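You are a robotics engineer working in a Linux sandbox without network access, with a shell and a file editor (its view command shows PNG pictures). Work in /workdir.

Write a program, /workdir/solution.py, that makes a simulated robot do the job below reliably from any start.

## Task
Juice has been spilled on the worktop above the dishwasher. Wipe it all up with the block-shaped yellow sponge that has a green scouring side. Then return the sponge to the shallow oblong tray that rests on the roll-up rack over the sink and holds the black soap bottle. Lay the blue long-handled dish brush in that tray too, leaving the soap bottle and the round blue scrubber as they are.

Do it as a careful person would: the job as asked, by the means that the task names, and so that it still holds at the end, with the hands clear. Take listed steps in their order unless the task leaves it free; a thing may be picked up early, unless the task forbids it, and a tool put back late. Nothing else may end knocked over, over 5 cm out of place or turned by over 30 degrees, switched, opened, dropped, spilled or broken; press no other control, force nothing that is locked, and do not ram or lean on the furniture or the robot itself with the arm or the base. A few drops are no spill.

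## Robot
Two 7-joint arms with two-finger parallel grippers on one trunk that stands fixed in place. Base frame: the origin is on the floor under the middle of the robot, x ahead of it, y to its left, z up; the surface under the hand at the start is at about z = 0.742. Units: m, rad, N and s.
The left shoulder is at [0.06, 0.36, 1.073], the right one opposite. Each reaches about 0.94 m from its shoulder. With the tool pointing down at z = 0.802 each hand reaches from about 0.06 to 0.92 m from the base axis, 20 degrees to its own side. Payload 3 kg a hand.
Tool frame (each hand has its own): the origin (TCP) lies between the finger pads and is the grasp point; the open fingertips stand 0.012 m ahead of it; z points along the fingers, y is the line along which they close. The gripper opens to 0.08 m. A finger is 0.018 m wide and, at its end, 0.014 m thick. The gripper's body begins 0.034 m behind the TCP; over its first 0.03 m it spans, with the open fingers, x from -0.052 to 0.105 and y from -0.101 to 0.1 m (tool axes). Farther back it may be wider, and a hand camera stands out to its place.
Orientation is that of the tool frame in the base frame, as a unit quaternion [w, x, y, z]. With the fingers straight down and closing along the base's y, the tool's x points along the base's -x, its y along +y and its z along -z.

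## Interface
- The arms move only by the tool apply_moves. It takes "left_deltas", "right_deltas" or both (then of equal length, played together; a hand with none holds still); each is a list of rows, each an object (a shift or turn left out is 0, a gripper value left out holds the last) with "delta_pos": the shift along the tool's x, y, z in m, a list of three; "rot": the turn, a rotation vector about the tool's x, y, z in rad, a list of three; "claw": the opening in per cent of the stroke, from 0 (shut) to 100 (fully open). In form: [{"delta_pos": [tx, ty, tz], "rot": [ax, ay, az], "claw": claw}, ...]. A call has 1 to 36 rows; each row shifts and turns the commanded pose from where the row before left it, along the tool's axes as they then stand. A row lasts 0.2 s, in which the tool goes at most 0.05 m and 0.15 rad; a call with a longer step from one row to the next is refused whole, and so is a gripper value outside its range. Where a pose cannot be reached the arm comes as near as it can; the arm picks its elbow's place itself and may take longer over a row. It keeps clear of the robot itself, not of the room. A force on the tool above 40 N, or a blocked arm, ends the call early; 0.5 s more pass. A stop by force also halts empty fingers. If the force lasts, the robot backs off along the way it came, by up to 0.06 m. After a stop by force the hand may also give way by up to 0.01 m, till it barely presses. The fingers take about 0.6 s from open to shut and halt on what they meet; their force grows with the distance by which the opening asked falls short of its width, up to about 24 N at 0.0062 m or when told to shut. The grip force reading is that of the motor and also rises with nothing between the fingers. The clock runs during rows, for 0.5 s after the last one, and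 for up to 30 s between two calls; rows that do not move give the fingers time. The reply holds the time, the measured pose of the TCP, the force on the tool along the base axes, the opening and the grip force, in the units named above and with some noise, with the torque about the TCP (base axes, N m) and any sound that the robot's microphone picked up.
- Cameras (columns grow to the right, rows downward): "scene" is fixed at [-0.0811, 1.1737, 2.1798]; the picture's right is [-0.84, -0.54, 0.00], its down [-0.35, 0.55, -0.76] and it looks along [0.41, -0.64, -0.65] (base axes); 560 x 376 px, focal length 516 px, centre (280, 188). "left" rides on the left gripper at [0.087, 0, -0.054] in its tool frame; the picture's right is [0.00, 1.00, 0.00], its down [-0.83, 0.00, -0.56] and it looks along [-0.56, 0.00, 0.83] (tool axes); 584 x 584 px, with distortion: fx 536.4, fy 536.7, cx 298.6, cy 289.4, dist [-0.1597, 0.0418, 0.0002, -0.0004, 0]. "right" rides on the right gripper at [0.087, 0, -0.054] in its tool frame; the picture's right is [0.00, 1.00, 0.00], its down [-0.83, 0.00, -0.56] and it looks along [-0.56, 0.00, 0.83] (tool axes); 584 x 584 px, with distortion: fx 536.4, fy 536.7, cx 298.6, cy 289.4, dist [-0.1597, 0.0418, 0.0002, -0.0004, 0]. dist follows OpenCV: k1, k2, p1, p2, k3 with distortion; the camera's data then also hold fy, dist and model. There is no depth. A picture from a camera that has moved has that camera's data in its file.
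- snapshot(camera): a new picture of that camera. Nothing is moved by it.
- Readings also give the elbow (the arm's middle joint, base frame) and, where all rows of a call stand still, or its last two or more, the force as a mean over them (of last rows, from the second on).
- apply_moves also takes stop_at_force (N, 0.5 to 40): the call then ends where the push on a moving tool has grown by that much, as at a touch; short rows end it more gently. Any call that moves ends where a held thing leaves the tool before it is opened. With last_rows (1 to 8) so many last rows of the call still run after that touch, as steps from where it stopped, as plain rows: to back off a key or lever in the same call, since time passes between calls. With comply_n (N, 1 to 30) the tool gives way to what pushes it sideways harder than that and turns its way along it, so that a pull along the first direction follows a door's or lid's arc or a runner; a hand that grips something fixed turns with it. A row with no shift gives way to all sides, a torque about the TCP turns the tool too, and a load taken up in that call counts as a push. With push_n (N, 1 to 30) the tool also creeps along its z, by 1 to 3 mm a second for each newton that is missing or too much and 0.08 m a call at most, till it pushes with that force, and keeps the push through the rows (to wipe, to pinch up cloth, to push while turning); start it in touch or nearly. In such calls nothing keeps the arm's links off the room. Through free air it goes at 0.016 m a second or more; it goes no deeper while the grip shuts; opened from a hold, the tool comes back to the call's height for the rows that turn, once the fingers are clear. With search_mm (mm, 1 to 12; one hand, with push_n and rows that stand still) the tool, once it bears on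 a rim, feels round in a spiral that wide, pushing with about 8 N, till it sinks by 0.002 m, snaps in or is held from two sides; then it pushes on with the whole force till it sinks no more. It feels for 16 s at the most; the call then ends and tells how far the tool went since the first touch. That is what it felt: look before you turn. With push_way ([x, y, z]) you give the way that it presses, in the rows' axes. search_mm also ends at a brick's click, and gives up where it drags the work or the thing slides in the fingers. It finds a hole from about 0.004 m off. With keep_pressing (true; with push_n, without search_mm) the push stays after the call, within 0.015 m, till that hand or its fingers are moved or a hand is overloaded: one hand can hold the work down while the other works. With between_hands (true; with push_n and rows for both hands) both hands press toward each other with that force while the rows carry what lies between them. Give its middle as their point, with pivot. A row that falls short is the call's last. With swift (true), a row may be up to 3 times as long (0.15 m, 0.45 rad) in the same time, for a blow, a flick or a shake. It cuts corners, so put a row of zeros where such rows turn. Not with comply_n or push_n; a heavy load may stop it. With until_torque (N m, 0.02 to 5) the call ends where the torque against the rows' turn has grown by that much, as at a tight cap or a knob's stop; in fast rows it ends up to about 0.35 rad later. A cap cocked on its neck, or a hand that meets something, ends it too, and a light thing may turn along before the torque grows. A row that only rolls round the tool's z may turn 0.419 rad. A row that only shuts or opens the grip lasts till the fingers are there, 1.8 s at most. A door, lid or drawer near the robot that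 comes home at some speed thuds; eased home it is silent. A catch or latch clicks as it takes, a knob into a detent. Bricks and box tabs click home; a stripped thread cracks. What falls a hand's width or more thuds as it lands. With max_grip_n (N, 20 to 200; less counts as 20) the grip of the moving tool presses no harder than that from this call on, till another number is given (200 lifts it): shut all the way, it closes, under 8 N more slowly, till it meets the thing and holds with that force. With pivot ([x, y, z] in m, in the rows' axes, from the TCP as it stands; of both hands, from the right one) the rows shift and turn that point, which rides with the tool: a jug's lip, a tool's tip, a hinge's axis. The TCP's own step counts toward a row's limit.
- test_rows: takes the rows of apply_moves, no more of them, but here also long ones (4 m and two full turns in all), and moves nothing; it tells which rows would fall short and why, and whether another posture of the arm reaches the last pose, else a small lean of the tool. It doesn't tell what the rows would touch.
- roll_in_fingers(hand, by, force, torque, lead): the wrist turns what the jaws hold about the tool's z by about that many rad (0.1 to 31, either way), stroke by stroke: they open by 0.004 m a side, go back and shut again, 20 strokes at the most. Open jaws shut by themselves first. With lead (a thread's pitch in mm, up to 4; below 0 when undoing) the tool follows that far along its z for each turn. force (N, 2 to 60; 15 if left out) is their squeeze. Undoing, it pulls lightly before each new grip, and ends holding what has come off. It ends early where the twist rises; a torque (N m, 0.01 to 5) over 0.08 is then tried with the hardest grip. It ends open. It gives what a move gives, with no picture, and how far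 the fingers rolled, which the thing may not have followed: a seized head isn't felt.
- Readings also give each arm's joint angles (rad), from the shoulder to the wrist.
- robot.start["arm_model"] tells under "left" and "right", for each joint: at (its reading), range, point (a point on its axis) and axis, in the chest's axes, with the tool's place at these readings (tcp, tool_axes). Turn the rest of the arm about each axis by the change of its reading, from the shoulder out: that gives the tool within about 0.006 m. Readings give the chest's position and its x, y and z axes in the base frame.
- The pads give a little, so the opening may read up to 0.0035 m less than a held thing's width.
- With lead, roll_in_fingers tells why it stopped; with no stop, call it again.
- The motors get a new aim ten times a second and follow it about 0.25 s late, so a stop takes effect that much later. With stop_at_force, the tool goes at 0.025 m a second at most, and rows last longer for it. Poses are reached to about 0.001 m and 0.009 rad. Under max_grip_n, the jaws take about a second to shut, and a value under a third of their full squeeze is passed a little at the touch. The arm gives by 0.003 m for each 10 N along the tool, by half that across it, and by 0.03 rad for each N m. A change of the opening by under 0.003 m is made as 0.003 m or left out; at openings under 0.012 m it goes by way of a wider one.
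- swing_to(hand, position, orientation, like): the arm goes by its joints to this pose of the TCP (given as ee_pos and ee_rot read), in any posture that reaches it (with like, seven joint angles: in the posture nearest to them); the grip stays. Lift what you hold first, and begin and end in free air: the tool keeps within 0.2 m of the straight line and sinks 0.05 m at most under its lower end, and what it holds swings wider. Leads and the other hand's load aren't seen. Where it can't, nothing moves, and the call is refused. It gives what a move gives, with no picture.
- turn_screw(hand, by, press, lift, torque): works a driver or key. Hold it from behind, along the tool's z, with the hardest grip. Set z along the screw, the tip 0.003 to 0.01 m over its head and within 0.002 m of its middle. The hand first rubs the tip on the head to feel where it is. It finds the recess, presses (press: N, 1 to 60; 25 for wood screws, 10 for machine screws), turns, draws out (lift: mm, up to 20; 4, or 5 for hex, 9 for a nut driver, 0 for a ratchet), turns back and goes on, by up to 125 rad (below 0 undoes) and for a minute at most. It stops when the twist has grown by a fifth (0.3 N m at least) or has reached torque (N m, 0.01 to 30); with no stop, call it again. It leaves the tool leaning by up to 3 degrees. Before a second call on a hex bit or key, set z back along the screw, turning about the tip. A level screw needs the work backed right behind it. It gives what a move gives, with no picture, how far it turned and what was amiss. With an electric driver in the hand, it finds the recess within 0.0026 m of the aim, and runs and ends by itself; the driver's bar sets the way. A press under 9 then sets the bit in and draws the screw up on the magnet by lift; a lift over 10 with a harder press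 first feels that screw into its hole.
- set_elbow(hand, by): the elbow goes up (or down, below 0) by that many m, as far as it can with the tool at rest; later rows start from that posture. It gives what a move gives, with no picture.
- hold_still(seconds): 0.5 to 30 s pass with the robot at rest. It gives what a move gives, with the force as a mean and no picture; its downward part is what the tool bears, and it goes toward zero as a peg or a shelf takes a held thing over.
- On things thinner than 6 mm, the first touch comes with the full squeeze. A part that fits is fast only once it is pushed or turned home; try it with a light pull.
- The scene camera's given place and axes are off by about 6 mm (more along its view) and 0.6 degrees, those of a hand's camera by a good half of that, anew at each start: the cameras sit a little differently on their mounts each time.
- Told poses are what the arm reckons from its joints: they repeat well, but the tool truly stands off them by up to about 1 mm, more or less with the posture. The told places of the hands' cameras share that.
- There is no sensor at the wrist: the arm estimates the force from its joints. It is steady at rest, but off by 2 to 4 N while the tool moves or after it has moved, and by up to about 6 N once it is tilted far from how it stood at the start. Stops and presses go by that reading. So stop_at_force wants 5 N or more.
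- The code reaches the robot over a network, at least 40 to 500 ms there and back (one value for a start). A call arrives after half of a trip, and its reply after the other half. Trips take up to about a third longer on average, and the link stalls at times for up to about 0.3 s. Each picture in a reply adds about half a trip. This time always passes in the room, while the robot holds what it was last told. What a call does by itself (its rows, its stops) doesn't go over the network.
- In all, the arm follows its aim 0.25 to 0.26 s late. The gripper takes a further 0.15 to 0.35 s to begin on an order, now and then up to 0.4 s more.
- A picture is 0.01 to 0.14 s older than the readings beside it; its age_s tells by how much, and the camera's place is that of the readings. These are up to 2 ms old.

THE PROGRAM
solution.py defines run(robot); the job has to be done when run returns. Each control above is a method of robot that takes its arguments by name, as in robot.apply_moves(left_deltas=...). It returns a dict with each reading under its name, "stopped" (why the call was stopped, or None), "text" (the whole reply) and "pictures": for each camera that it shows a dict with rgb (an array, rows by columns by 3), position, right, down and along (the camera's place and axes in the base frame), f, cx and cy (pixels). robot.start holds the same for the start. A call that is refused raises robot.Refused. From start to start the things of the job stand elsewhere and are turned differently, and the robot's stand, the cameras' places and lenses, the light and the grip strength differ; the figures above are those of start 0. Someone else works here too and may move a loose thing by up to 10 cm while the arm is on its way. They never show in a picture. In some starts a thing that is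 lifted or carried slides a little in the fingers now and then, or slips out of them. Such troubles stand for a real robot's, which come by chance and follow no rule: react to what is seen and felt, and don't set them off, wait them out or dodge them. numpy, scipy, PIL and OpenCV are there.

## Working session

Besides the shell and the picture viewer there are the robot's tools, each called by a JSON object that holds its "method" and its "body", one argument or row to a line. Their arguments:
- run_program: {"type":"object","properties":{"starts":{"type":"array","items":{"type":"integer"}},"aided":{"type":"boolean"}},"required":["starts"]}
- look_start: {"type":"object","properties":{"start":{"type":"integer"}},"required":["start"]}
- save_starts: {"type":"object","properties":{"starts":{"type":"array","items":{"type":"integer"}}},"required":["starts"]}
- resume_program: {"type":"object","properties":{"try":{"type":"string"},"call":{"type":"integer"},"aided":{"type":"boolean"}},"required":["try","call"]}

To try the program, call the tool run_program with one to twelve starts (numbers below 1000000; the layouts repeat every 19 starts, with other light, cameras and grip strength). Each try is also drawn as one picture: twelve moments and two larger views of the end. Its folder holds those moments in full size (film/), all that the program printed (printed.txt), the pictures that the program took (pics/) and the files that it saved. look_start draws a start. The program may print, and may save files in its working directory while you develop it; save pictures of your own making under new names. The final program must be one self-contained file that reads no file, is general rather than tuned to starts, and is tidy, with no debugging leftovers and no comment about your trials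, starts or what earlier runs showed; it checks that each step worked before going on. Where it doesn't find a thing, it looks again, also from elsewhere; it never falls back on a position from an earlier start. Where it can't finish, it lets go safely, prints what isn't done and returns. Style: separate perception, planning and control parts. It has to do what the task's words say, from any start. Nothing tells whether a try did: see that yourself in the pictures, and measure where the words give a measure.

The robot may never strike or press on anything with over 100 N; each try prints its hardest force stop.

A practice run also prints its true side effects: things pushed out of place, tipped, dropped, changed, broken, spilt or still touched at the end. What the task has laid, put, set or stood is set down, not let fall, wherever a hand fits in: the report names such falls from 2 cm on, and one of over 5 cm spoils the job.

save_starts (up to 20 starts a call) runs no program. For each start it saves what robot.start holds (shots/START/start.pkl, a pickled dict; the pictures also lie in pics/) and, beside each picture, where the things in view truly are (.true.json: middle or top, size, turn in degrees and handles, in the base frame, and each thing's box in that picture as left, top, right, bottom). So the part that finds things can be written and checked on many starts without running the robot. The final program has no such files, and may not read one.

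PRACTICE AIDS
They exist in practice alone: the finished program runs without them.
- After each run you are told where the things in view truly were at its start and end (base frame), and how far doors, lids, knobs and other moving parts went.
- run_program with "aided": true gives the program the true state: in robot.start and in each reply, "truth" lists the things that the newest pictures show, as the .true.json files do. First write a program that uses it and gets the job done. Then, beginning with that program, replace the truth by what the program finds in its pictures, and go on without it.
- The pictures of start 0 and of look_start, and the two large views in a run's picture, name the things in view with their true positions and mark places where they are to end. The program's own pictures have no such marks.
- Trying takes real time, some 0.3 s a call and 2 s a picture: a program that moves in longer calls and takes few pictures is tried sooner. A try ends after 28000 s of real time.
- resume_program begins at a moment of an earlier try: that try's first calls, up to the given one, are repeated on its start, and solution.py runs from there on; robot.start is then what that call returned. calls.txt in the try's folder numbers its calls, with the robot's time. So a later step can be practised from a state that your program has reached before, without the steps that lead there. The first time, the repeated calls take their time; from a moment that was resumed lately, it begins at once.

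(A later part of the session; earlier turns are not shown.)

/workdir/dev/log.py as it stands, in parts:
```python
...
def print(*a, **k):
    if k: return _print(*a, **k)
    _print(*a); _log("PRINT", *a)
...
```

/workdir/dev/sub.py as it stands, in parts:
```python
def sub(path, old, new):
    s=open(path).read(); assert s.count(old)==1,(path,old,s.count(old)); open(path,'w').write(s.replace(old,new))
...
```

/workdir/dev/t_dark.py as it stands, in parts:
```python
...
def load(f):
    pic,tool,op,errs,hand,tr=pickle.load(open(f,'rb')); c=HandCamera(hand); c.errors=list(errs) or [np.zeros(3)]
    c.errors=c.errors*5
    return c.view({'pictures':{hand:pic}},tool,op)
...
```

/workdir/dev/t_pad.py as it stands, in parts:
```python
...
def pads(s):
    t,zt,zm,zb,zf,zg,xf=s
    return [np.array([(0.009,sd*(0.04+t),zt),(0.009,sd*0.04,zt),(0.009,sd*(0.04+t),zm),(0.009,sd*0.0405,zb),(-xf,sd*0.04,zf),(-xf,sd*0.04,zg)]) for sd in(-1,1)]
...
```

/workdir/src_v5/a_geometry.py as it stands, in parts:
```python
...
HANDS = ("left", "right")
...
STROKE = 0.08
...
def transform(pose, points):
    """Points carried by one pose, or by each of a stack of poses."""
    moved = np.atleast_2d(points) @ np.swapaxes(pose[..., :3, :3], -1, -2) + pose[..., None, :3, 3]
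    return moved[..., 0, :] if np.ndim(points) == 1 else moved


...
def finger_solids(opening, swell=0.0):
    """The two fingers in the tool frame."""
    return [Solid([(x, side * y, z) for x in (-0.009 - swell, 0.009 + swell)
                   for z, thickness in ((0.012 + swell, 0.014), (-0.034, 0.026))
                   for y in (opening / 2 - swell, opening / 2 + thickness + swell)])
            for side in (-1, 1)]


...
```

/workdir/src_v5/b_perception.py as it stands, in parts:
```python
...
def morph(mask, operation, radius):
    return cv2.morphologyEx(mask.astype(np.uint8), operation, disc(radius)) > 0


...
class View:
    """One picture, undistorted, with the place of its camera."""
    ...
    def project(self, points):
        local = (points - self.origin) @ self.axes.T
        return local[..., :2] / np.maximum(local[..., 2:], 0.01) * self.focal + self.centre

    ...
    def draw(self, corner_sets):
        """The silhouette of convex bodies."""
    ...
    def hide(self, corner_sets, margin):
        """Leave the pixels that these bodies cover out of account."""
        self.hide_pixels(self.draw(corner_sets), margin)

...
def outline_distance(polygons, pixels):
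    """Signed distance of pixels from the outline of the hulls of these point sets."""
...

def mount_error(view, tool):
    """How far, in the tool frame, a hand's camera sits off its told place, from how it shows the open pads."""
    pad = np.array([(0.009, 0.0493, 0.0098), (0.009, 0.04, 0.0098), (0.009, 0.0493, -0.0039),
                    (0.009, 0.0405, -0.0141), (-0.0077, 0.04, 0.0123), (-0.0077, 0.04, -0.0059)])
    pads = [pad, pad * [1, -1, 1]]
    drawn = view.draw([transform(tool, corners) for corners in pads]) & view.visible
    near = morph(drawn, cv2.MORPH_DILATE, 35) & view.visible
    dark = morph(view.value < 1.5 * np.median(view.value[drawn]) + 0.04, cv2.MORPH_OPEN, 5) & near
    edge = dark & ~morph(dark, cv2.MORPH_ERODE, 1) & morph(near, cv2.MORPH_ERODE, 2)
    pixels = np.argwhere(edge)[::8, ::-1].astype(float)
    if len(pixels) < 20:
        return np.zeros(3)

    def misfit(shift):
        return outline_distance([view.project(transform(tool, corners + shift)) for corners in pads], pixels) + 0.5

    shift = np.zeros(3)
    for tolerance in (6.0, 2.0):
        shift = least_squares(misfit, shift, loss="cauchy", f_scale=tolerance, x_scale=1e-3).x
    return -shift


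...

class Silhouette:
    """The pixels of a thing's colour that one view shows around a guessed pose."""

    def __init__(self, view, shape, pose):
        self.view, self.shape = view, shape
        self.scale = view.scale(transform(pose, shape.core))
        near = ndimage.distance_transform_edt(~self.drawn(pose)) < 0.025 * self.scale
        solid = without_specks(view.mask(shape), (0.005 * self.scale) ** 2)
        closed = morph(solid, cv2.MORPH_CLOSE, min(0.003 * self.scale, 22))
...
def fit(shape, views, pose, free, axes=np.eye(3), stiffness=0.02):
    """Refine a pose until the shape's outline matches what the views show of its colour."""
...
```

{"method": "run_program", "body": {
  "starts": [237,234],
  "aided": true
}}

```text
start 237: the program ran to its end; ended at 369 s after 232 calls; force stops 0; side effects: none; picture: runs/022_start237/film.png
truly, at the start (base frame, m): sponge middle [0.58, 0.3, 0.929]; sponge tray top [0.757, -0.203, 0.932], turned -90.0 degrees; dish brush middle [0.803, 0.223, 0.94], turned -157.0 degrees; pull-down spray head middle [0.742, -0.506, 1.174], slid to -0.0 (shut 0.0, open 0.058); rack rod middle [0.703, -0.277, 0.925], turned to -0.0 degrees (shut 0.0, open 42.0); rack rod middle [0.703, -0.262, 0.925], turned to 0.0 degrees (shut 0.0, open 42.0); rack rod middle [0.703, -0.293, 0.925], turned to -0.0 degrees (shut 0.0, open 42.0); scrubber grip middle [0.778, -0.188, 1.0], turned -78.0 degrees; rack rod middle [0.703, -0.247, 0.925], turned to -0.0 degrees (shut 0.0, open 42.0); rack rod middle [0.703, -0.232, 0.925], turned to 0.0 degrees (shut 0.0, open 42.0); rack rod middle [0.703, -0.217, 0.925], turned to -0.0 degrees (shut 0.0, open 42.0); roll-up drying rack middle [0.703, -0.338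, 0.924], turned -90.0 degrees; rack rod middle [0.703, -0.202, 0.925], turned to -0.0 degrees (shut 0.0, open 42.0); soap pump middle [0.892, -0.216, 1.147], slid to -0.0 (shut 0.0, open 0.011); rack rod middle [0.703, -0.187, 0.925], turned to 0.0 degrees (shut 0.0, open 42.0); rack rod middle [0.703, -0.172, 0.925], turned to 0.0 degrees (shut 0.0, open 42.0)
truly, at the end (base frame, m): sponge middle [0.655, -0.175, 0.946]; dish brush middle [0.703, -0.262, 0.958], turned 175.0 degrees; pull-down spray head middle [0.742, -0.506, 1.174], slid to -0.0 (shut 0.0, open 0.058); roll-up drying rack middle [0.703, -0.337, 0.924], turned -90.0 degrees; rack rod middle [0.703, -0.292, 0.925], turned to -0.0 degrees (shut 0.0, open 42.0); rack rod middle [0.703, -0.277, 0.925], turned to -0.0 degrees (shut 0.0, open 42.0); rack rod middle [0.703, -0.262, 0.925], turned to 0.0 degrees (shut 0.0, open 42.0); rack rod middle [0.703, -0.247, 0.925], turned to -0.0 degrees (shut 0.0, open 42.0); rack rod middle [0.703, -0.232, 0.925], turned to -0.0 degrees (shut 0.0, open 42.0); rack rod middle [0.703, -0.217, 0.925], turned to 0.0 degrees (shut 0.0, open 42.0)
truly, parts that move: pull-down spray head slides from 0 (shut) to 58 (open) mm: -0 at the start, -0 to -0 on the way, -0 at the end; rack rod turns from 0 (shut) to 42 (open) degrees: -0 at the start, -0 to -0 on the way, -0 at the end; rack rod turns from 0 (shut) to 42 (open) degrees: 0 at the start, 0 to 0 on the way, 0 at the end; rack rod turns from 0 (shut) to 42 (open) degrees: -0 at the start, -0 to -0 on the way, -0 at the end; rack rod turns from 0 (shut) to 42 (open) degrees: -0 at the start, -0 to -0 on the way, -0 at the end; rack rod turns from 0 (shut) to 42 (open) degrees: 0 at the start, 0 to 0 on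 the way, -0 at the end; rack rod turns from 0 (shut) to 42 (open) degrees: -0 at the start, -0 to -0 on the way, 0 at the end; rack rod turns from 0 (shut) to 42 (open) degrees: -0 at the start, -0 to -0 on the way, -0 at the end
trying again: the sponge met nothing to rest on
trying again: the left arm was stopped in row 5 (left hand): the held thing left the tool; the commanded pose is now the measured one
trying again: the dish brush met nothing to rest on
done: the juice is wiped up, the sponge and the brush lie in the tray

start 234: the program ran to its end; ended at 282 s after 172 calls; force stops 0; side effects: none; picture: runs/022_start234/film.png
truly, at the start (base frame, m): sponge middle [0.73, 0.35, 0.929]; sponge tray top [0.907, -0.153, 0.932], turned -90.0 degrees; dish brush middle [0.99, 0.18, 0.94], turned 173.0 degrees; rack rod middle [0.853, -0.197, 0.925], turned to -0.0 degrees (shut 0.0, open 42.0); rack rod middle [0.853, -0.212, 0.925], turned to 0.0 degrees (shut 0.0, open 42.0); rack rod middle [0.853, -0.182, 0.925], turned to 0.0 degrees (shut 0.0, open 42.0); rack rod middle [0.853, -0.228, 0.925], turned to -0.0 degrees (shut 0.0, open 42.0); rack rod middle [0.853, -0.167, 0.925], turned to -0.0 degrees (shut 0.0, open 42.0); rack rod middle [0.853, -0.243, 0.925], turned to -0.0 degrees (shut 0.0, open 42.0); rack rod middle [0.853, -0.152, 0.925], turned to -0.0 degrees (shut 0.0, open 42.0); rack rod middle [0.853, -0.137, 0.925], turned to 0.0 degrees (shut 0.0, open 42.0); rack rod middle [0.853, -0.122, 0.925], turned to 0.0 degrees (shut 0.0, open 42.0); rack rod middle [0.853, -0.107, 0.925], turned to 0.0 degrees (shut 0.0, open 42.0); roll-up drying rack middle [0.853, -0.288, 0.924], turned -90.0 degrees; rack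 rod middle [0.853, -0.092, 0.925], turned to -0.0 degrees (shut 0.0, open 42.0); rack rod middle [0.853, -0.077, 0.925], turned to -0.0 degrees (shut 0.0, open 42.0)
truly, at the end (base frame, m): sponge middle [0.801, -0.126, 0.946]; dish brush middle [0.857, -0.206, 0.958], turned 175.0 degrees
truly, parts that move: rack rod turns from 0 (shut) to 42 (open) degrees: -0 at the start, -0 to -0 on the way, -0 at the end; rack rod turns from 0 (shut) to 42 (open) degrees: 0 at the start, 0 to 0 on the way, 0 at the end; rack rod turns from 0 (shut) to 42 (open) degrees: 0 at the start, 0 to 0 on the way, -0 at the end; rack rod turns from 0 (shut) to 42 (open) degrees: -0 at the start, -0 to -0 on the way, -0 at the end; rack rod turns from 0 (shut) to 42 (open) degrees: -0 at the start, -0 to -0 on the way, 0 at the end; rack rod turns from 0 (shut) to 42 (open) degrees: -0 at the start, -0 to -0 on the way, -0 at the end; rack rod turns from 0 (shut) to 42 (open) degrees: -0 at the start, -0 to -0 on the way, -0 at the end; rack rod turns from 0 (shut) to 42 (open) degrees: 0 at the start, 0 to 0 on the way, -0 at the end
done: the juice is wiped up, the sponge and the brush lie in the tray
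```

```bash
cd /workdir && grep -B3 -A5 "met nothing" runs/022_start237/log.txt | grep -v "look\|HAS" | cut -c1-210; echo; grep "SURVEY" runs/022_*/log.txt | cut -c1-150; grep -h "'stop_at_force': 6.0" runs/022_start237/log.txt | cut -c1-140;  echo; grep -h "'stop_at_force': 6.0" runs/022_start234/log.txt | cut -c1-140; grep -h "measure " runs/022_start237/log.txt | head -8 | cut -c1-140
```

```text
  88.3    mv l 15 {'stop_at_force': 6.0} [0.6227, 0.0175, 0.9367] F [-0.4, 0.0, 2.5] w 0.0432 6.1 
  88.3 PRINT trying again: the sponge met nothing to rest on
  90.2    mv l 17 {'stop_at_force': 6.0} [0.6226, 0.0172, 0.9338] F [-0.6, -0.3, 3.7] w 0.0433 6.5 stopped in row 6 (left hand): the force on the tool changed by as much as was asked; the commanded pose now lie
  91.9    mv l 1  [0.6226, 0.017, 0.934] F [-0.6, 0.4, -0.7] w 0.0712 0.0 
  92.8    mv l 1  [0.6227, 0.017, 0.9341] F [-0.5, 0.5, -0.6] w 0.0712 0.1 
  94.8    mv l 7  [0.6225, 0.0177, 1.022] F [-0.2, 0.6, -0.3] w 0.0712 0.1 
  96.1    mv l 1  [0.6225, 0.0177, 1.0221] F [-0.5, 0.5, 0.0] w 0.08 0.1 
--
 284.3    mv l 15 {'stop_at_force': 6.0} [0.6867, 0.018, 0.9578] F [-0.1, 1.0, 0.1] w 0.0476 15.3 
 284.3 PRINT trying again: the dish brush met nothing to rest on
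 285.6    mv l 17 {'stop_at_force': 6.0} [0.6867, 0.0179, 0.9575] F [0.2, 1.1, 0.5] w 0.0476 15.4 stopped in row 3 (left hand): the force on the tool changed by as much as was asked; the commanded pose now lies
 286.9    mv l 1  [0.6867, 0.0179, 0.9575] F [0.4, 0.8, 0.3] w 0.0796 0.0 
 287.7    mv l 1  [0.6867, 0.0179, 0.9575] F [0.1, 0.8, 0.2] w 0.0796 0.1 
 289.8    mv l 7  [0.6848, 0.0171, 1.0478] F [-0.7, 0.6, -0.5] w 0.0796 0.2 
 291.3    mv l 4  [0.6797, 0.0233, 1.1389] F [0.9, 1.6, 0.5] w 0.0796 0.1 

runs/022_start234/log.txt:  32.1 SURVEY (array([0.913, 0.917]), array([1.026, 0.557, 0.913]), 60.64, array([0.629, 0.108, 0.913]), array([0.713, 0.216
runs/022_start237/log.txt:  30.0 SURVEY (array([0.924, 0.912]), array([0.853, 0.518, 0.924]), 63.160000000000004, array([0.472, 0.063, 0.924]), array(
  56.6    mv l 15 {'stop_at_force': 6.0} [0.5257, 0.2126, 0.9361] F [0.2, -0.2, 3.4] w 0.0433 6.9 stopped in row 15 (left hand): the force o
  88.3    mv l 15 {'stop_at_force': 6.0} [0.6227, 0.0175, 0.9367] F [-0.4, 0.0, 2.5] w 0.0432 6.1 
  90.2    mv l 17 {'stop_at_force': 6.0} [0.6226, 0.0172, 0.9338] F [-0.6, -0.3, 3.7] w 0.0433 6.5 stopped in row 6 (left hand): the force o
 123.2    mv l 15 {'stop_at_force': 6.0} [0.525, 0.0227, 0.9371] F [-0.2, 1.5, 3.4] w 0.0429 6.2 stopped in row 14 (left hand): the force on
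 155.8    mv l 15 {'stop_at_force': 6.0} [0.6219, 0.017, 0.9366] F [-0.8, 1.9, 2.5] w 0.0429 6.1 stopped in row 15 (left hand): the force on
 203.5    mv r 15 {'stop_at_force': 6.0} [0.6508, -0.1745, 0.9598] F [0.1, -0.9, 3.4] w 0.0425 5.3 stopped in row 15 (right hand): the force
 284.3    mv l 15 {'stop_at_force': 6.0} [0.6867, 0.018, 0.9578] F [-0.1, 1.0, 0.1] w 0.0476 15.3 
 285.6    mv l 17 {'stop_at_force': 6.0} [0.6867, 0.0179, 0.9575] F [0.2, 1.1, 0.5] w 0.0476 15.4 stopped in row 3 (left hand): the force on
 335.9    mv r 15 {'stop_at_force': 6.0} [0.6306, -0.2487, 0.9793] F [0.8, 0.2, 1.8] w 0.0469 12.9 stopped in row 15 (right hand): the force

  59.6    mv l 15 {'stop_at_force': 6.0} [0.728, 0.2318, 0.9349] F [0.2, -0.1, 2.8] w 0.0433 7.1 stopped in row 15 (left hand): the force on
  90.7    mv l 15 {'stop_at_force': 6.0} [0.6218, 0.0673, 0.9354] F [-0.6, -1.2, 2.2] w 0.0431 6.0 stopped in row 15 (left hand): the force 
 148.8    mv r 15 {'stop_at_force': 6.0} [0.8022, -0.125, 0.9568] F [-1.1, 0.0, 2.3] w 0.0438 5.4 stopped in row 15 (right hand): the force 
 196.0    mv l 15 {'stop_at_force': 6.0} [0.6256, 0.0682, 0.9577] F [1.6, -1.0, 0.8] w 0.0477 12.1 stopped in row 13 (left hand): the force 
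 247.6    mv r 15 {'stop_at_force': 6.0} [0.7814, -0.199, 0.9783] F [-1.6, -0.4, 0.9] w 0.0475 11.6 stopped in row 12 (right hand): the forc
   7.2   measure scrubber m 0.96 at [ 0.776 -0.189  0.981] yaw 115 tilt 4 bottom 0.9378
  23.8   measure dish brush m 0.88 at [0.726 0.191 0.946] yaw 23 tilt 4 bottom 0.9117 ERR [-4.  -1.  -2.8] yaw -0.5
  30.0   measure sponge m 0.98 at [0.578 0.3   0.926] yaw 93 tilt 2 bottom 0.9105 ERR [-1.9 -0.1 -2.7] yaw 1.0
 101.0   measure sponge m 0.98 at [0.621 0.018 0.926] yaw -179 tilt 1 bottom 0.9108 ERR [-2.4  0.9 -3.3] yaw 88.7
 164.0   measure sponge m 0.98 at [0.624 0.018 0.926] yaw -180 tilt 2 bottom 0.9108 ERR [-2.2  0.2 -2.9] yaw 88.3
 176.8   measure scrubber m 0.96 at [ 0.776 -0.189  0.981] yaw 115 tilt 5 bottom 0.9374
 213.5   measure sponge m 0.98 at [ 0.655 -0.175  0.955] yaw -180 tilt 0 bottom 0.9405 ERR [-0.4 -0.2  8.9] yaw 88.4
 218.5   measure scrubber m 0.95 at [ 0.776 -0.189  0.981] yaw 116 tilt 5 bottom 0.9363
```

```bash
cd /workdir && python3 - <<'E'
import glob,re,numpy as np
np.set_printoptions(precision=1,suppress=True,linewidth=200)
R={}
for run in sorted(glob.glob('runs/0[12]*')):
    try: t=open(run+'/log.txt').read()
    except: continue
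    m=re.search(r'SURVEY \(array\(\[(.*?)\]\)',t)
    if not m: continue
    h=np.array(eval('['+m[1]+']'))
    b=re.search(r'look (.) v\d+\n\s*\S+\s+measure dish brush m \S+ at \[(.*?)\]',t)
    if len(h)==2 and b: R[run.split('start')[1]]=[*(h-0.915)*1e3,(float(b[2].split()[2])-0.948)*1e3,b[1]=='r']
A=np.array(list(R.values())); print(len(A),'scrubber, sponge, brush'); print('mean',A.mean(0),'sd',A.std(0)); print(np.corrcoef(A[:,:3].T).round(2))
for n,e in (('mean2',A[:,:2].mean(1)),('median3',np.median(A[:,:3],1)),('mean3',A[:,:3].mean(1))): print(n,'%.1f %.1f'%(e.mean(),e.std()),np.sort(e)[[0,1,2,-3,-2,-1]])
print(np.sort(A[:,0])[[0,1,2,-3,-2,-1]],np.sort(A[:,1])[[0,1,2,-3,-2,-1]])
E
grep -h "'stop_at_force': 6.0" runs/01[89]*/log.txt runs/02[02]*/log.txt | sed 's/.* w \(0\.0..\).*stopped in row \([0-9]*\).*/\1 \2/' | awk 'NF==2{print ($1<0.0445?"sponge":"brush"),$2}' | sort | uniq -c | sort -k2,2 -k3n | tr '\n' ';'
```

```text
36 scrubber, sponge, brush
mean [-1.2 -0.2  0.2  0. ] sd [2.5 1.1 1.5 0. ]
[[ 1.  -0.5 -0.2]
 [-0.5  1.   0.4]
 [-0.2  0.4  1. ]]
mean2 -0.7 1.1 [-2.5 -2.5 -2.5  1.   1.   3. ]
median3 -0.4 0.9 [-3. -2. -2.  1.  1.  1.]
mean3 -0.4 0.8 [-2.3 -2.  -1.7  0.7  1.3  1.3]
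[-6. -5. -4.  1.  3.  9.] [-3. -2. -1.  1.  2.  2.]
      1 brush 3;      1 brush 4;      2 brush 5;      4 brush 10;      5 brush 11;      5 brush 12;      7 brush 13;      1 brush 14;      1 brush 15;      1 sponge 6;      1 sponge 9;     10 sponge 12;     19 sponge 13;     18 sponge 14;     14 sponge 15;
```

```bash
cd /workdir && awk '/PLAN sponge right/{f=1} f' runs/022_start237/log.txt | grep "fit\|measure\|settle\|PLAN\|MEAS" | cut -c1-150 | head -42; python3 - <<'E'
import pickle,glob,numpy as np
np.set_printoptions(precision=1,suppress=True)
for run in ('022_start237','022_start234','019_start195'):
    seen={}
    for f in sorted(glob.glob(f'/workdir/runs/{run}/v*.pkl')):
        x=pickle.load(open(f,'rb')); seen[x[4]]=x[3]
    for h,e in seen.items(): print(run,h,*(np.array(e)*1e3))
E
```

```text
 176.8 PLAN sponge right site [0.    0.    0.011] tilt/yaw [0.    0.    0.023] goal [ 0.65  -0.175  0.955] -179 cost 3.4 strokes 0
 183.3   fit sponge m 0.94 at [0.626 0.018 0.932] yaw 180 tilt 0 bottom 0.9182 ERR [0.2 0.5 3.2] yaw 87.6
 185.6   fit sponge m 0.91 at [0.627 0.019 0.932] yaw 180 tilt 0 bottom 0.9182 ERR [1.  1.4 3.2] yaw 87.6
 190.6   fit sponge m 0.98 at [0.625 0.019 0.937] yaw -179 tilt 0 bottom 0.9233 ERR [-0.7  0.2  8.3] yaw 89.4
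 213.5   measure sponge m 0.98 at [ 0.655 -0.175  0.955] yaw -180 tilt 0 bottom 0.9405 ERR [-0.4 -0.2  8.9] yaw 88.4
 213.5   settle sponge m 0.98 at [ 0.655 -0.175  0.955] yaw -180 tilt 0 bottom 0.9411 ERR [-0.4 -0.2  9.1] yaw 88.4
 218.5   measure scrubber m 0.95 at [ 0.776 -0.189  0.981] yaw 116 tilt 5 bottom 0.9363
 218.5   settle scrubber m 0.93 at [ 0.776 -0.189  0.981] yaw 110 tilt 0 bottom 0.9408
 218.5 MEASURE_TRAY (True, array([ 0.755, -0.203,  0.941]), np.float64(1.7), array([ 0.776, -0.189,  0.941]), array([ 0.879, -0.211,  0.941]), [np.flo
 218.5 PLAN dish brush left site [0.007 0.    0.046] tilt/yaw [ 0.067 -0.003  0.392] goal [0.679 0.017 0.923] 0 cost 3.4 strokes 0
 228.9   fit dish brush m 0.87 at [0.727 0.191 0.946] yaw 23 tilt 4 bottom 0.9117 ERR [-3.3 -1.6 -2.8] yaw -0.5
 231.2   fit dish brush m 0.88 at [0.728 0.192 0.946] yaw 23 tilt 4 bottom 0.9117 ERR [-2.7 -0.7 -2.8] yaw -0.5
 236.7   fit dish brush m 0.93 at [0.726 0.19  0.946] yaw 23 tilt 4 bottom 0.9104 ERR [-4.1 -1.8 -3.7] yaw -0.4
 239.1    mv l 5  [0.7273, 0.1913, 1.0011] F [0.9, 0.9, -0.9] w 0.0439 0.0 stopped in row 5 (left hand): the held thing left the tool; the commanded p
 239.1 PRINT trying again: the left arm was stopped in row 5 (left hand): the held thing left the tool; the commanded pose is now the measured one
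 246.9   measure dish brush m 0.87 at [0.726 0.19  0.945] yaw 13 tilt 1 bottom 0.9109 ERR [-3.3 -0.5 -3.9] yaw -0.1
 246.9   settle dish brush m 0.87 at [0.726 0.19  0.945] yaw 13 tilt 1 bottom 0.9109 ERR [-3.3 -0.5 -3.9] yaw -0.1
 255.4   measure scrubber m 0.95 at [ 0.776 -0.19   0.981] yaw 115 tilt 5 bottom 0.9371
 255.4   settle scrubber m 0.93 at [ 0.776 -0.189  0.981] yaw 110 tilt 0 bottom 0.9411
 255.4 MEASURE_TRAY (True, array([ 0.757, -0.203,  0.941]), np.float64(1.7), array([ 0.776, -0.189,  0.941]), array([ 0.882, -0.212,  0.941]), [np.flo
 255.4 PLAN dish brush left site [0.007 0.    0.046] tilt/yaw [ 0.019 -0.006  0.225] goal [0.679 0.017 0.924] 0 cost 3.3 strokes 0
 265.7   fit dish brush m 0.86 at [0.726 0.19  0.945] yaw 13 tilt 1 bottom 0.9109 ERR [-3.4 -0.4 -3.9] yaw -0.1
 268.0   fit dish brush m 0.88 at [0.727 0.19  0.945] yaw 13 tilt 1 bottom 0.9109 ERR [-2.4  0.2 -3.9] yaw -0.1
 273.4   fit dish brush m 0.93 at [0.726 0.19  0.945] yaw 13 tilt 1 bottom 0.9105 ERR [-3.2 -0.2 -4.1] yaw -0.0
 293.6   measure dish brush m 0.87 at [0.683 0.018 0.946] yaw -0 tilt 2 bottom 0.9120 ERR [-4.2  0.9 -2.8] yaw -0.3
 293.6   settle dish brush m 0.87 at [0.683 0.018 0.946] yaw -0 tilt 2 bottom 0.9120 ERR [-4.2  0.9 -2.8] yaw -0.3
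 303.2   measure scrubber m 0.95 at [ 0.776 -0.189  0.981] yaw 114 tilt 5 bottom 0.9367
 303.2   settle scrubber m 0.94 at [ 0.776 -0.189  0.981] yaw 108 tilt 0 bottom 0.9408
 303.2 MEASURE_TRAY (True, array([ 0.755, -0.204,  0.941]), np.float64(1.1), array([ 0.776, -0.189,  0.941]), array([ 0.871, -0.213,  0.941]), [np.flo
 303.2 PLAN dish brush right site [0.007 0.    0.046] tilt/yaw [ 0.065 -0.021  0.292] goal [ 0.623 -0.248  0.941] -6 cost 1.4 strokes 0
 310.1   fit dish brush m 0.81 at [0.688 0.02  0.946] yaw -0 tilt 2 bottom 0.9120 ERR [ 1.1  2.9 -2.8] yaw -0.3
 312.4   fit dish brush m 0.78 at [0.688 0.022 0.946] yaw -0 tilt 2 bottom 0.9120 ERR [ 1.1  4.5 -2.8] yaw -0.3
 317.2   fit dish brush m 0.89 at [0.688 0.02  0.946] yaw -1 tilt 2 bottom 0.9127 ERR [ 0.5  2.7 -2.4] yaw -0.5
 327.6   fit dish brush m 0.84 at [ 0.506 -0.233  1.017] yaw -6 tilt 11 bottom 0.9835 ERR [2.1 2.9 4.2] yaw 0.4
 331.7   fit dish brush m 0.81 at [ 0.626 -0.248  0.989] yaw -6 tilt 0 bottom 0.9569 ERR [4.5 3.5 7.7] yaw 0.1
 346.2   measure dish brush m 0.87 at [ 0.621 -0.256  0.976] yaw -5 tilt 1 bottom 0.9423 ERR [-3.3 -0.9  9. ] yaw -0.1
 346.2   settle dish brush m 0.87 at [ 0.621 -0.255  0.974] yaw -5 tilt 0 bottom 0.9408 ERR [-3.5 -0.5  7.5] yaw -0.2
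 351.4   measure scrubber m 0.95 at [ 0.777 -0.19   0.98 ] yaw 114 tilt 5 bottom 0.9365
 351.4   settle scrubber m 0.93 at [ 0.776 -0.189  0.981] yaw 109 tilt 0 bottom 0.9406
 351.4 MEASURE_TRAY (True, array([ 0.757, -0.204,  0.941]), np.float64(1.7), array([ 0.776, -0.189,  0.941]), array([ 0.876, -0.213,  0.941]), [np.flo
 358.6   measure sponge m 0.98 at [ 0.654 -0.175  0.955] yaw -180 tilt 1 bottom 0.9409 ERR [-0.9 -0.4  9.4] yaw 88.4
 358.6   settle sponge m 0.99 at [ 0.654 -0.175  0.955] yaw -179 tilt 0 bottom 0.9406 ERR [-0.6 -0.2  8.6] yaw 88.6
022_start237 left [ 7.3 -1.9 -7.5] [ 7.4 -1.9 -8. ] [ 7.  -2.1 -7.9] [ 7.  -2.1 -7.6] [ 7.5 -1.5 -7.2]
022_start237 right [-0.8 -0.   0.2] [-0.4 -0.2 -2.1] [-0.7  0.5  0.8] [ 2.9 -1.7 -1.7] [-0.5  0.3  7.7]
022_start234 left [2.3 2.1 0.7] [2.3 2.3 1.1] [2.3 2.  1. ] [1.8 1.8 0.9] [2.9 2.2 0.7]
022_start234 right [-1.2 -0.9  3.4] [-0.8 -0.6  2.9] [-0.8 -1.   3.1] [ 0.5 -0.6  3.7] [-0.6 -0.2  3.2]
019_start195 left [ 1.  -0.2 -0.4] [ 1.2 -1.  -0.5] [ 0.9 -0.4 -0.2] [ 1.  -0.5 -0.2] [ 1.  -0.4 -0.4]
019_start195 right [ 3.1 -1.  -5.4] [ 3.3 -1.1 -5.5] [ 3.5 -1.4 -5.5] [ 3.5 -1.2 -5. ] [ 3.1 -1.  -5.2]
```

```bash
cd /workdir && cat > dev/t_mount.py <<'E'
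import sys,pickle,glob
exec(open('src/a_geometry.py').read()+open('src/b_perception.py').read())
np.set_printoptions(precision=1,suppress=True)
run,hand=sys.argv[1:3]; ims=[]
for f in sorted(glob.glob(f'runs/{run}/v*.pkl')):
    pic,tool,op,_,h,_=pickle.load(open(f,'rb'))
    if h==hand and op>0.079:
        v=View(pic); e=mount_error(v,tool); print(f[-7:-4],e*1e3,end='; ')
        if len(ims)<6:
            pad = np.array([(0.009, 0.0493, 0.0098), (0.009, 0.04, 0.0098), (0.009, 0.0493, -0.0039),(0.009, 0.0405, -0.0141), (-0.0077, 0.04, 0.0123), (-0.0077, 0.04, -0.0059)])
            im=(v.rgb**0.7*255).astype(np.uint8).copy()
            for sh,col in ((0*e,(255,0,0)),(-e,(0,255,0))):
                for c in (pad,pad*[1,-1,1]):
                    cv2.polylines(im,[cv2.convexHull(v.project(transform(tool,c+sh)).astype(np.int32))],True,col,1)
            ims.append(im[400:])
cv2.imwrite('out/m.png',np.vstack([np.hstack(ims[i:i+2]) for i in (0,2,4)])[...,::-1])
E
python3 dev/t_mount.py 022_start237 right
```

```text
v02 [-0.8 -0.   0.2]; v03 [-0.4 -0.2 -2.1]; v04 [-0.7  0.5  0.8]; v39 [ 2.9 -1.7 -1.7]; v40 [-0.5  0.3  7.7]; v41 [-4.3 -1.2  5.7]; v42 [-0.2  0.   7.8]; v49 [0.2 0.1 6.5]; v50 [ 0.3 -0.4  2.8]; v51 [-0.   0.1 -2.1]; v52 [-0.1  0.2  1.3]; v58 [-0.1  0.1  0.5]; v59 [ 4.5 -1.6  3.9]; v68 [-0.4  0.1 -1.8]; v69 [-0.9  0.4  6.1]; v70 [0.3 0.3 7.6]; v71 [-0.2 -0.1  7.9]; v80 [4.6 1.5 4. ]; v81 [-0.5 -0.   8.3]; v82 [-1.   0.5 -0.9]; v83 [-1.9 -0.   3.1]; v84 [-0.5  0.4  7.6]; v85 [-4.5 -3.1  5.4]; v86 [-0.   0.3  8.5]; v87 [-0.3 -0.1  8. ]; 
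```

View /workdir/out/m.png

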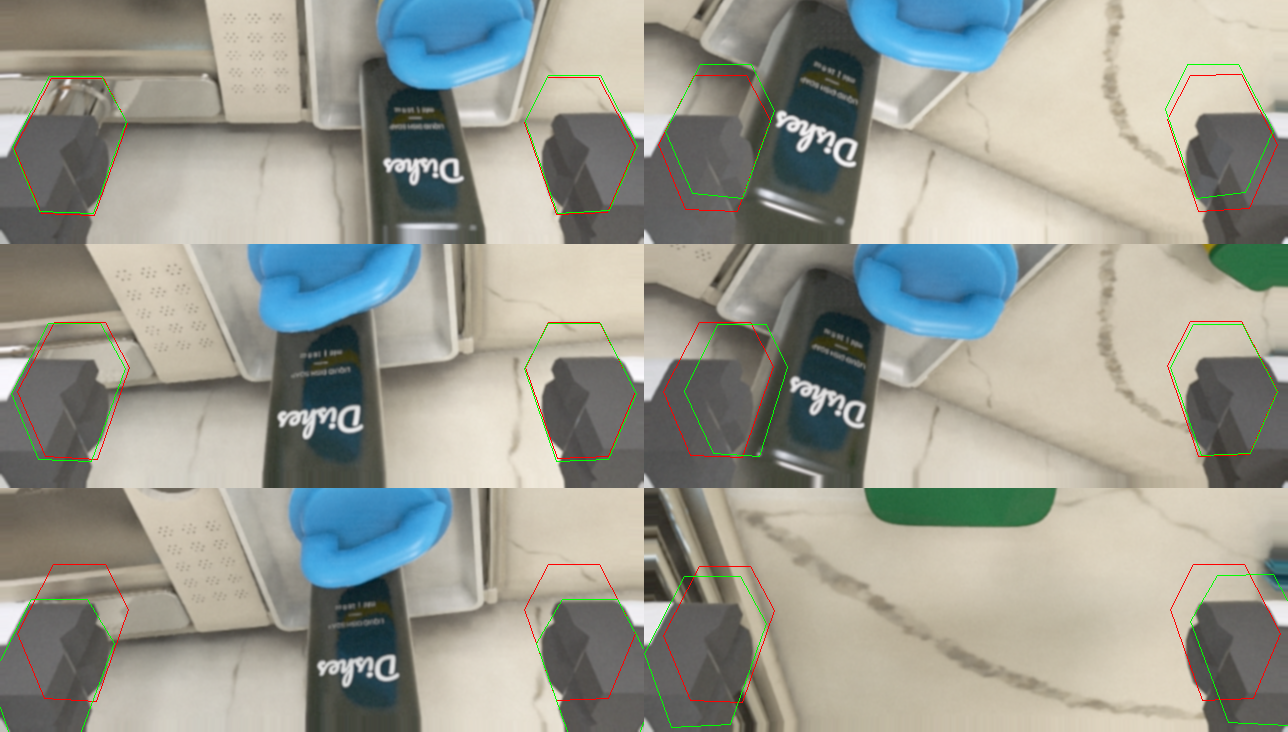

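```bash
cd /workdir && python3 - <<'E'
exec(open('dev/sub.py').read())
s=open(B).read()
i=s.index('def mount_error(view, tool):'); j=s.index('class Silhouette:')
s=s[:i]+'''def fit_pads(view, tool, shift):
    """Refine the shift, in the tool frame, at which a hand's camera shows its open pads.

    Returns the number of edge pixels that agree, and the shift.
    """
    pad = np.array([(0.009, 0.0493, 0.0098), (0.009, 0.04, 0.0098), (0.009, 0.0493, -0.0039),
                    (0.009, 0.0405, -0.0141), (-0.0077, 0.04, 0.0123), (-0.0077, 0.04, -0.0059)])

    def outlines(shift):
        return [transform(tool, pad * [1, side, 1] + shift) for side in (-1, 1)]

    def misfit(shift):
        return outline_distance([view.project(corners) for corners in outlines(shift)], pixels) + 0.5

    for band, tolerance in ((35, 6.0), (15, 2.0)):
        drawn = view.draw(outlines(shift)) & view.visible
        if not drawn.any():
            return 0, shift
        near = (cv2.distanceTransform((~drawn).astype(np.uint8), cv2.DIST_L2, 3) < band) & view.visible
        dark = morph(view.value < 1.5 * np.median(view.value[drawn]) + 0.04, cv2.MORPH_OPEN, 5) & near
        edge = dark & ~morph(dark, cv2.MORPH_ERODE, 1) & morph(near, cv2.MORPH_ERODE, 2)
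        pixels = np.argwhere(edge)[::4, ::-1].astype(float)
        if len(pixels) < 20:
            return 0, shift
        shift = least_squares(misfit, shift, loss="cauchy", f_scale=tolerance, x_scale=1e-3).x
    return (np.abs(misfit(shift)) < 2).sum(), shift


class HandCamera:
    """Turns a hand's pictures into views, with the fingers left out and the mount's error corrected."""

    def __init__(self, hand):
        self.hand = hand
        self.pad_fits = []

    def mount_error(self):
        """How far, in the tool frame, the camera sits off its told place, by the clearest fits of the pads."""
        most = max((agreeing for agreeing, _ in self.pad_fits), default=0)
        shifts = [shift for agreeing, shift in self.pad_fits if agreeing > max(0.75 * most, 20)]
        return -np.median(shifts, axis=0) if shifts else np.zeros(3)

    def view(self, reply, tool, opening):
        view = View(reply["pictures"][self.hand])
        if opening > STROKE - 0.001 and len(self.pad_fits) < 10:
            starts = [np.zeros(3)] + [np.array([0.004 * x, 0.0, 0.006 * z]) for x in (-1, 1) for z in (-1, 1)]
            self.pad_fits.append(max((fit_pads(view, tool, start) for start in starts), key=lambda fit: fit[0]))
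        view.origin += tool[:3, :3] @ self.mount_error()
        view.hide([transform(tool, finger.corners) for finger in finger_solids(opening, 0.003)], 3)
        return view


'''+s[j:]
open(B,'w').write(s)
E
cat > dev/t_mount2.py <<'E'
import sys,pickle,glob,time
old={}; exec(open('src_v5/a_geometry.py').read()+open('src_v5/b_perception.py').read(),old)
exec(open('src/a_geometry.py').read()+open('src/b_perception.py').read())
np.set_printoptions(precision=1,suppress=True,linewidth=220)
runs={}
for r in sorted(glob.glob('runs/01[5-9]*')+glob.glob('runs/02*')):
    if glob.glob(r+'/v*.pkl'): runs[r.split('start')[1]]=r
part=int(sys.argv[1])
for s,run in list(runs.items())[part::2]:
    cams={h:HandCamera(h) for h in HANDS}; olds={h:old['HandCamera'](h) for h in HANDS}; hist={h:[] for h in HANDS}
    for f in sorted(glob.glob(run+'/v*.pkl')):
        x=pickle.load(open(f,'rb')); pic,tool,op,_,h=x[:5]
        if op>0.079 and len(cams[h].pad_fits)<10:
            t0=time.time(); cams[h].view({'pictures':{h:pic}},tool,op); dt=time.time()-t0; olds[h].view({'pictures':{h:pic}},tool,op); hist[h].append(cams[h].mount_error()*1e3)
    for h in HANDS:
        H=np.array(hist[h]); o=np.median(olds[h].errors,0)*1e3; dev=np.abs(H-H[-1]).max(1)
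        print(s,h[0],H[-1],'old-new %.1f'%np.abs(o-H[-1]).max(),'dev',dev[:4],'n',[int(a) for a,_ in cams[h].pad_fits][:6],'%.2fs'%dt,'<<<' if dev[1:].max()>1.5 or np.abs(o-H[-1]).max()>1.5 else '',flush=True)
E
(OMP_NUM_THREADS=1 python3 dev/t_mount2.py 0 > /tmp/pa.txt 2>&1 & OMP_NUM_THREADS=1 python3 dev/t_mount2.py 1 > /tmp/pb.txt 2>&1; wait); cat /tmp/pa.txt /tmp/pb.txt | wc -l; cat /tmp/pa.txt /tmp/pb.txt | grep "<<<\|^237\|^234\|Error"; head -12 /tmp/pa.txt
```

```text
64
234 l [2.6 2.1 0.9] old-new 0.3 dev [0.4 0.2 0.4 0.4] n [133, 127, 131, 129, 126, 132] 0.14s 
234 r [-0.6 -0.6  3. ] old-new 0.2 dev [0.5 0.3 0.3 0.3] n [102, 131, 105, 120, 98, 133] 0.14s 
237 l [ 7.1 -1.9 -7.5] old-new 0.2 dev [0.2 0.1 0.3 0.2] n [152, 135, 140, 140, 130, 130] 0.15s 
237 r [-0.3  0.1  7.7] old-new 7.6 dev [0.4 0.3 0.4 0.5] n [73, 64, 77, 64, 87, 62] 0.15s <<<
172 l [-0.4  3.8  0. ] old-new 0.4 dev [0.9 0.2 0.1 0.2] n [84, 117, 105, 120, 82, 107] 0.14s 
172 r [-2.4  0.9  2.8] old-new 0.1 dev [0.1 0.1 0.1 0.3] n [140, 130, 97, 128, 138, 122] 0.14s 
179 l [-1.4 -1.6 -1.9] old-new 0.1 dev [0.2 0.1 0.1 0.1] n [137, 118, 127, 136, 113, 124] 0.19s 
179 r [ 1.4 -0.   4.1] old-new 0.2 dev [0.2 0.2 0.2 0.2] n [104, 120, 88, 106, 126, 117] 0.19s 
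183 l [-1.   1.5  2.3] old-new 0.3 dev [0.2 0.3 0.2 0.1] n [131, 133, 131, 127, 116, 121] 0.15s 
183 r [-6.7 -0.3  0.5] old-new 0.4 dev [0.6 0.4 0.4 0.3] n [95, 119, 80, 97, 116, 96] 0.15s 
187 l [-2.2  2.2  2.2] old-new 0.2 dev [0.6 0.3 0.3 0.5] n [105, 127, 124, 123, 130, 140] 0.14s 
187 r [ 2.2 -3.1 -0.3] old-new 0.2 dev [0.4 0.3 0.3 0.1] n [104, 137, 93, 142, 139, 135] 0.14s 
190 l [ 1.  -3.2  2.2] old-new 0.0 dev [0.2 0.1 0.1 0.1] n [110, 105, 111, 109, 114, 111] 0.20s 
190 r [-2.   3.4 -0.3] old-new 0.2 dev [0.4 0.5 0.5 0.4] n [128, 131, 89, 123, 108, 125] 0.20s 
192 l [-0.4  1.4 -0.1] old-new 0.2 dev [0.3 0.3 0.3 0.2] n [123, 128, 116, 121, 125, 133] 0.14s 
192 r [-2.  -1.8  1.6] old-new 0.1 dev [0.3 0.1 0.1 0.1] n [108, 126, 84, 110, 98, 110] 0.14s 
```

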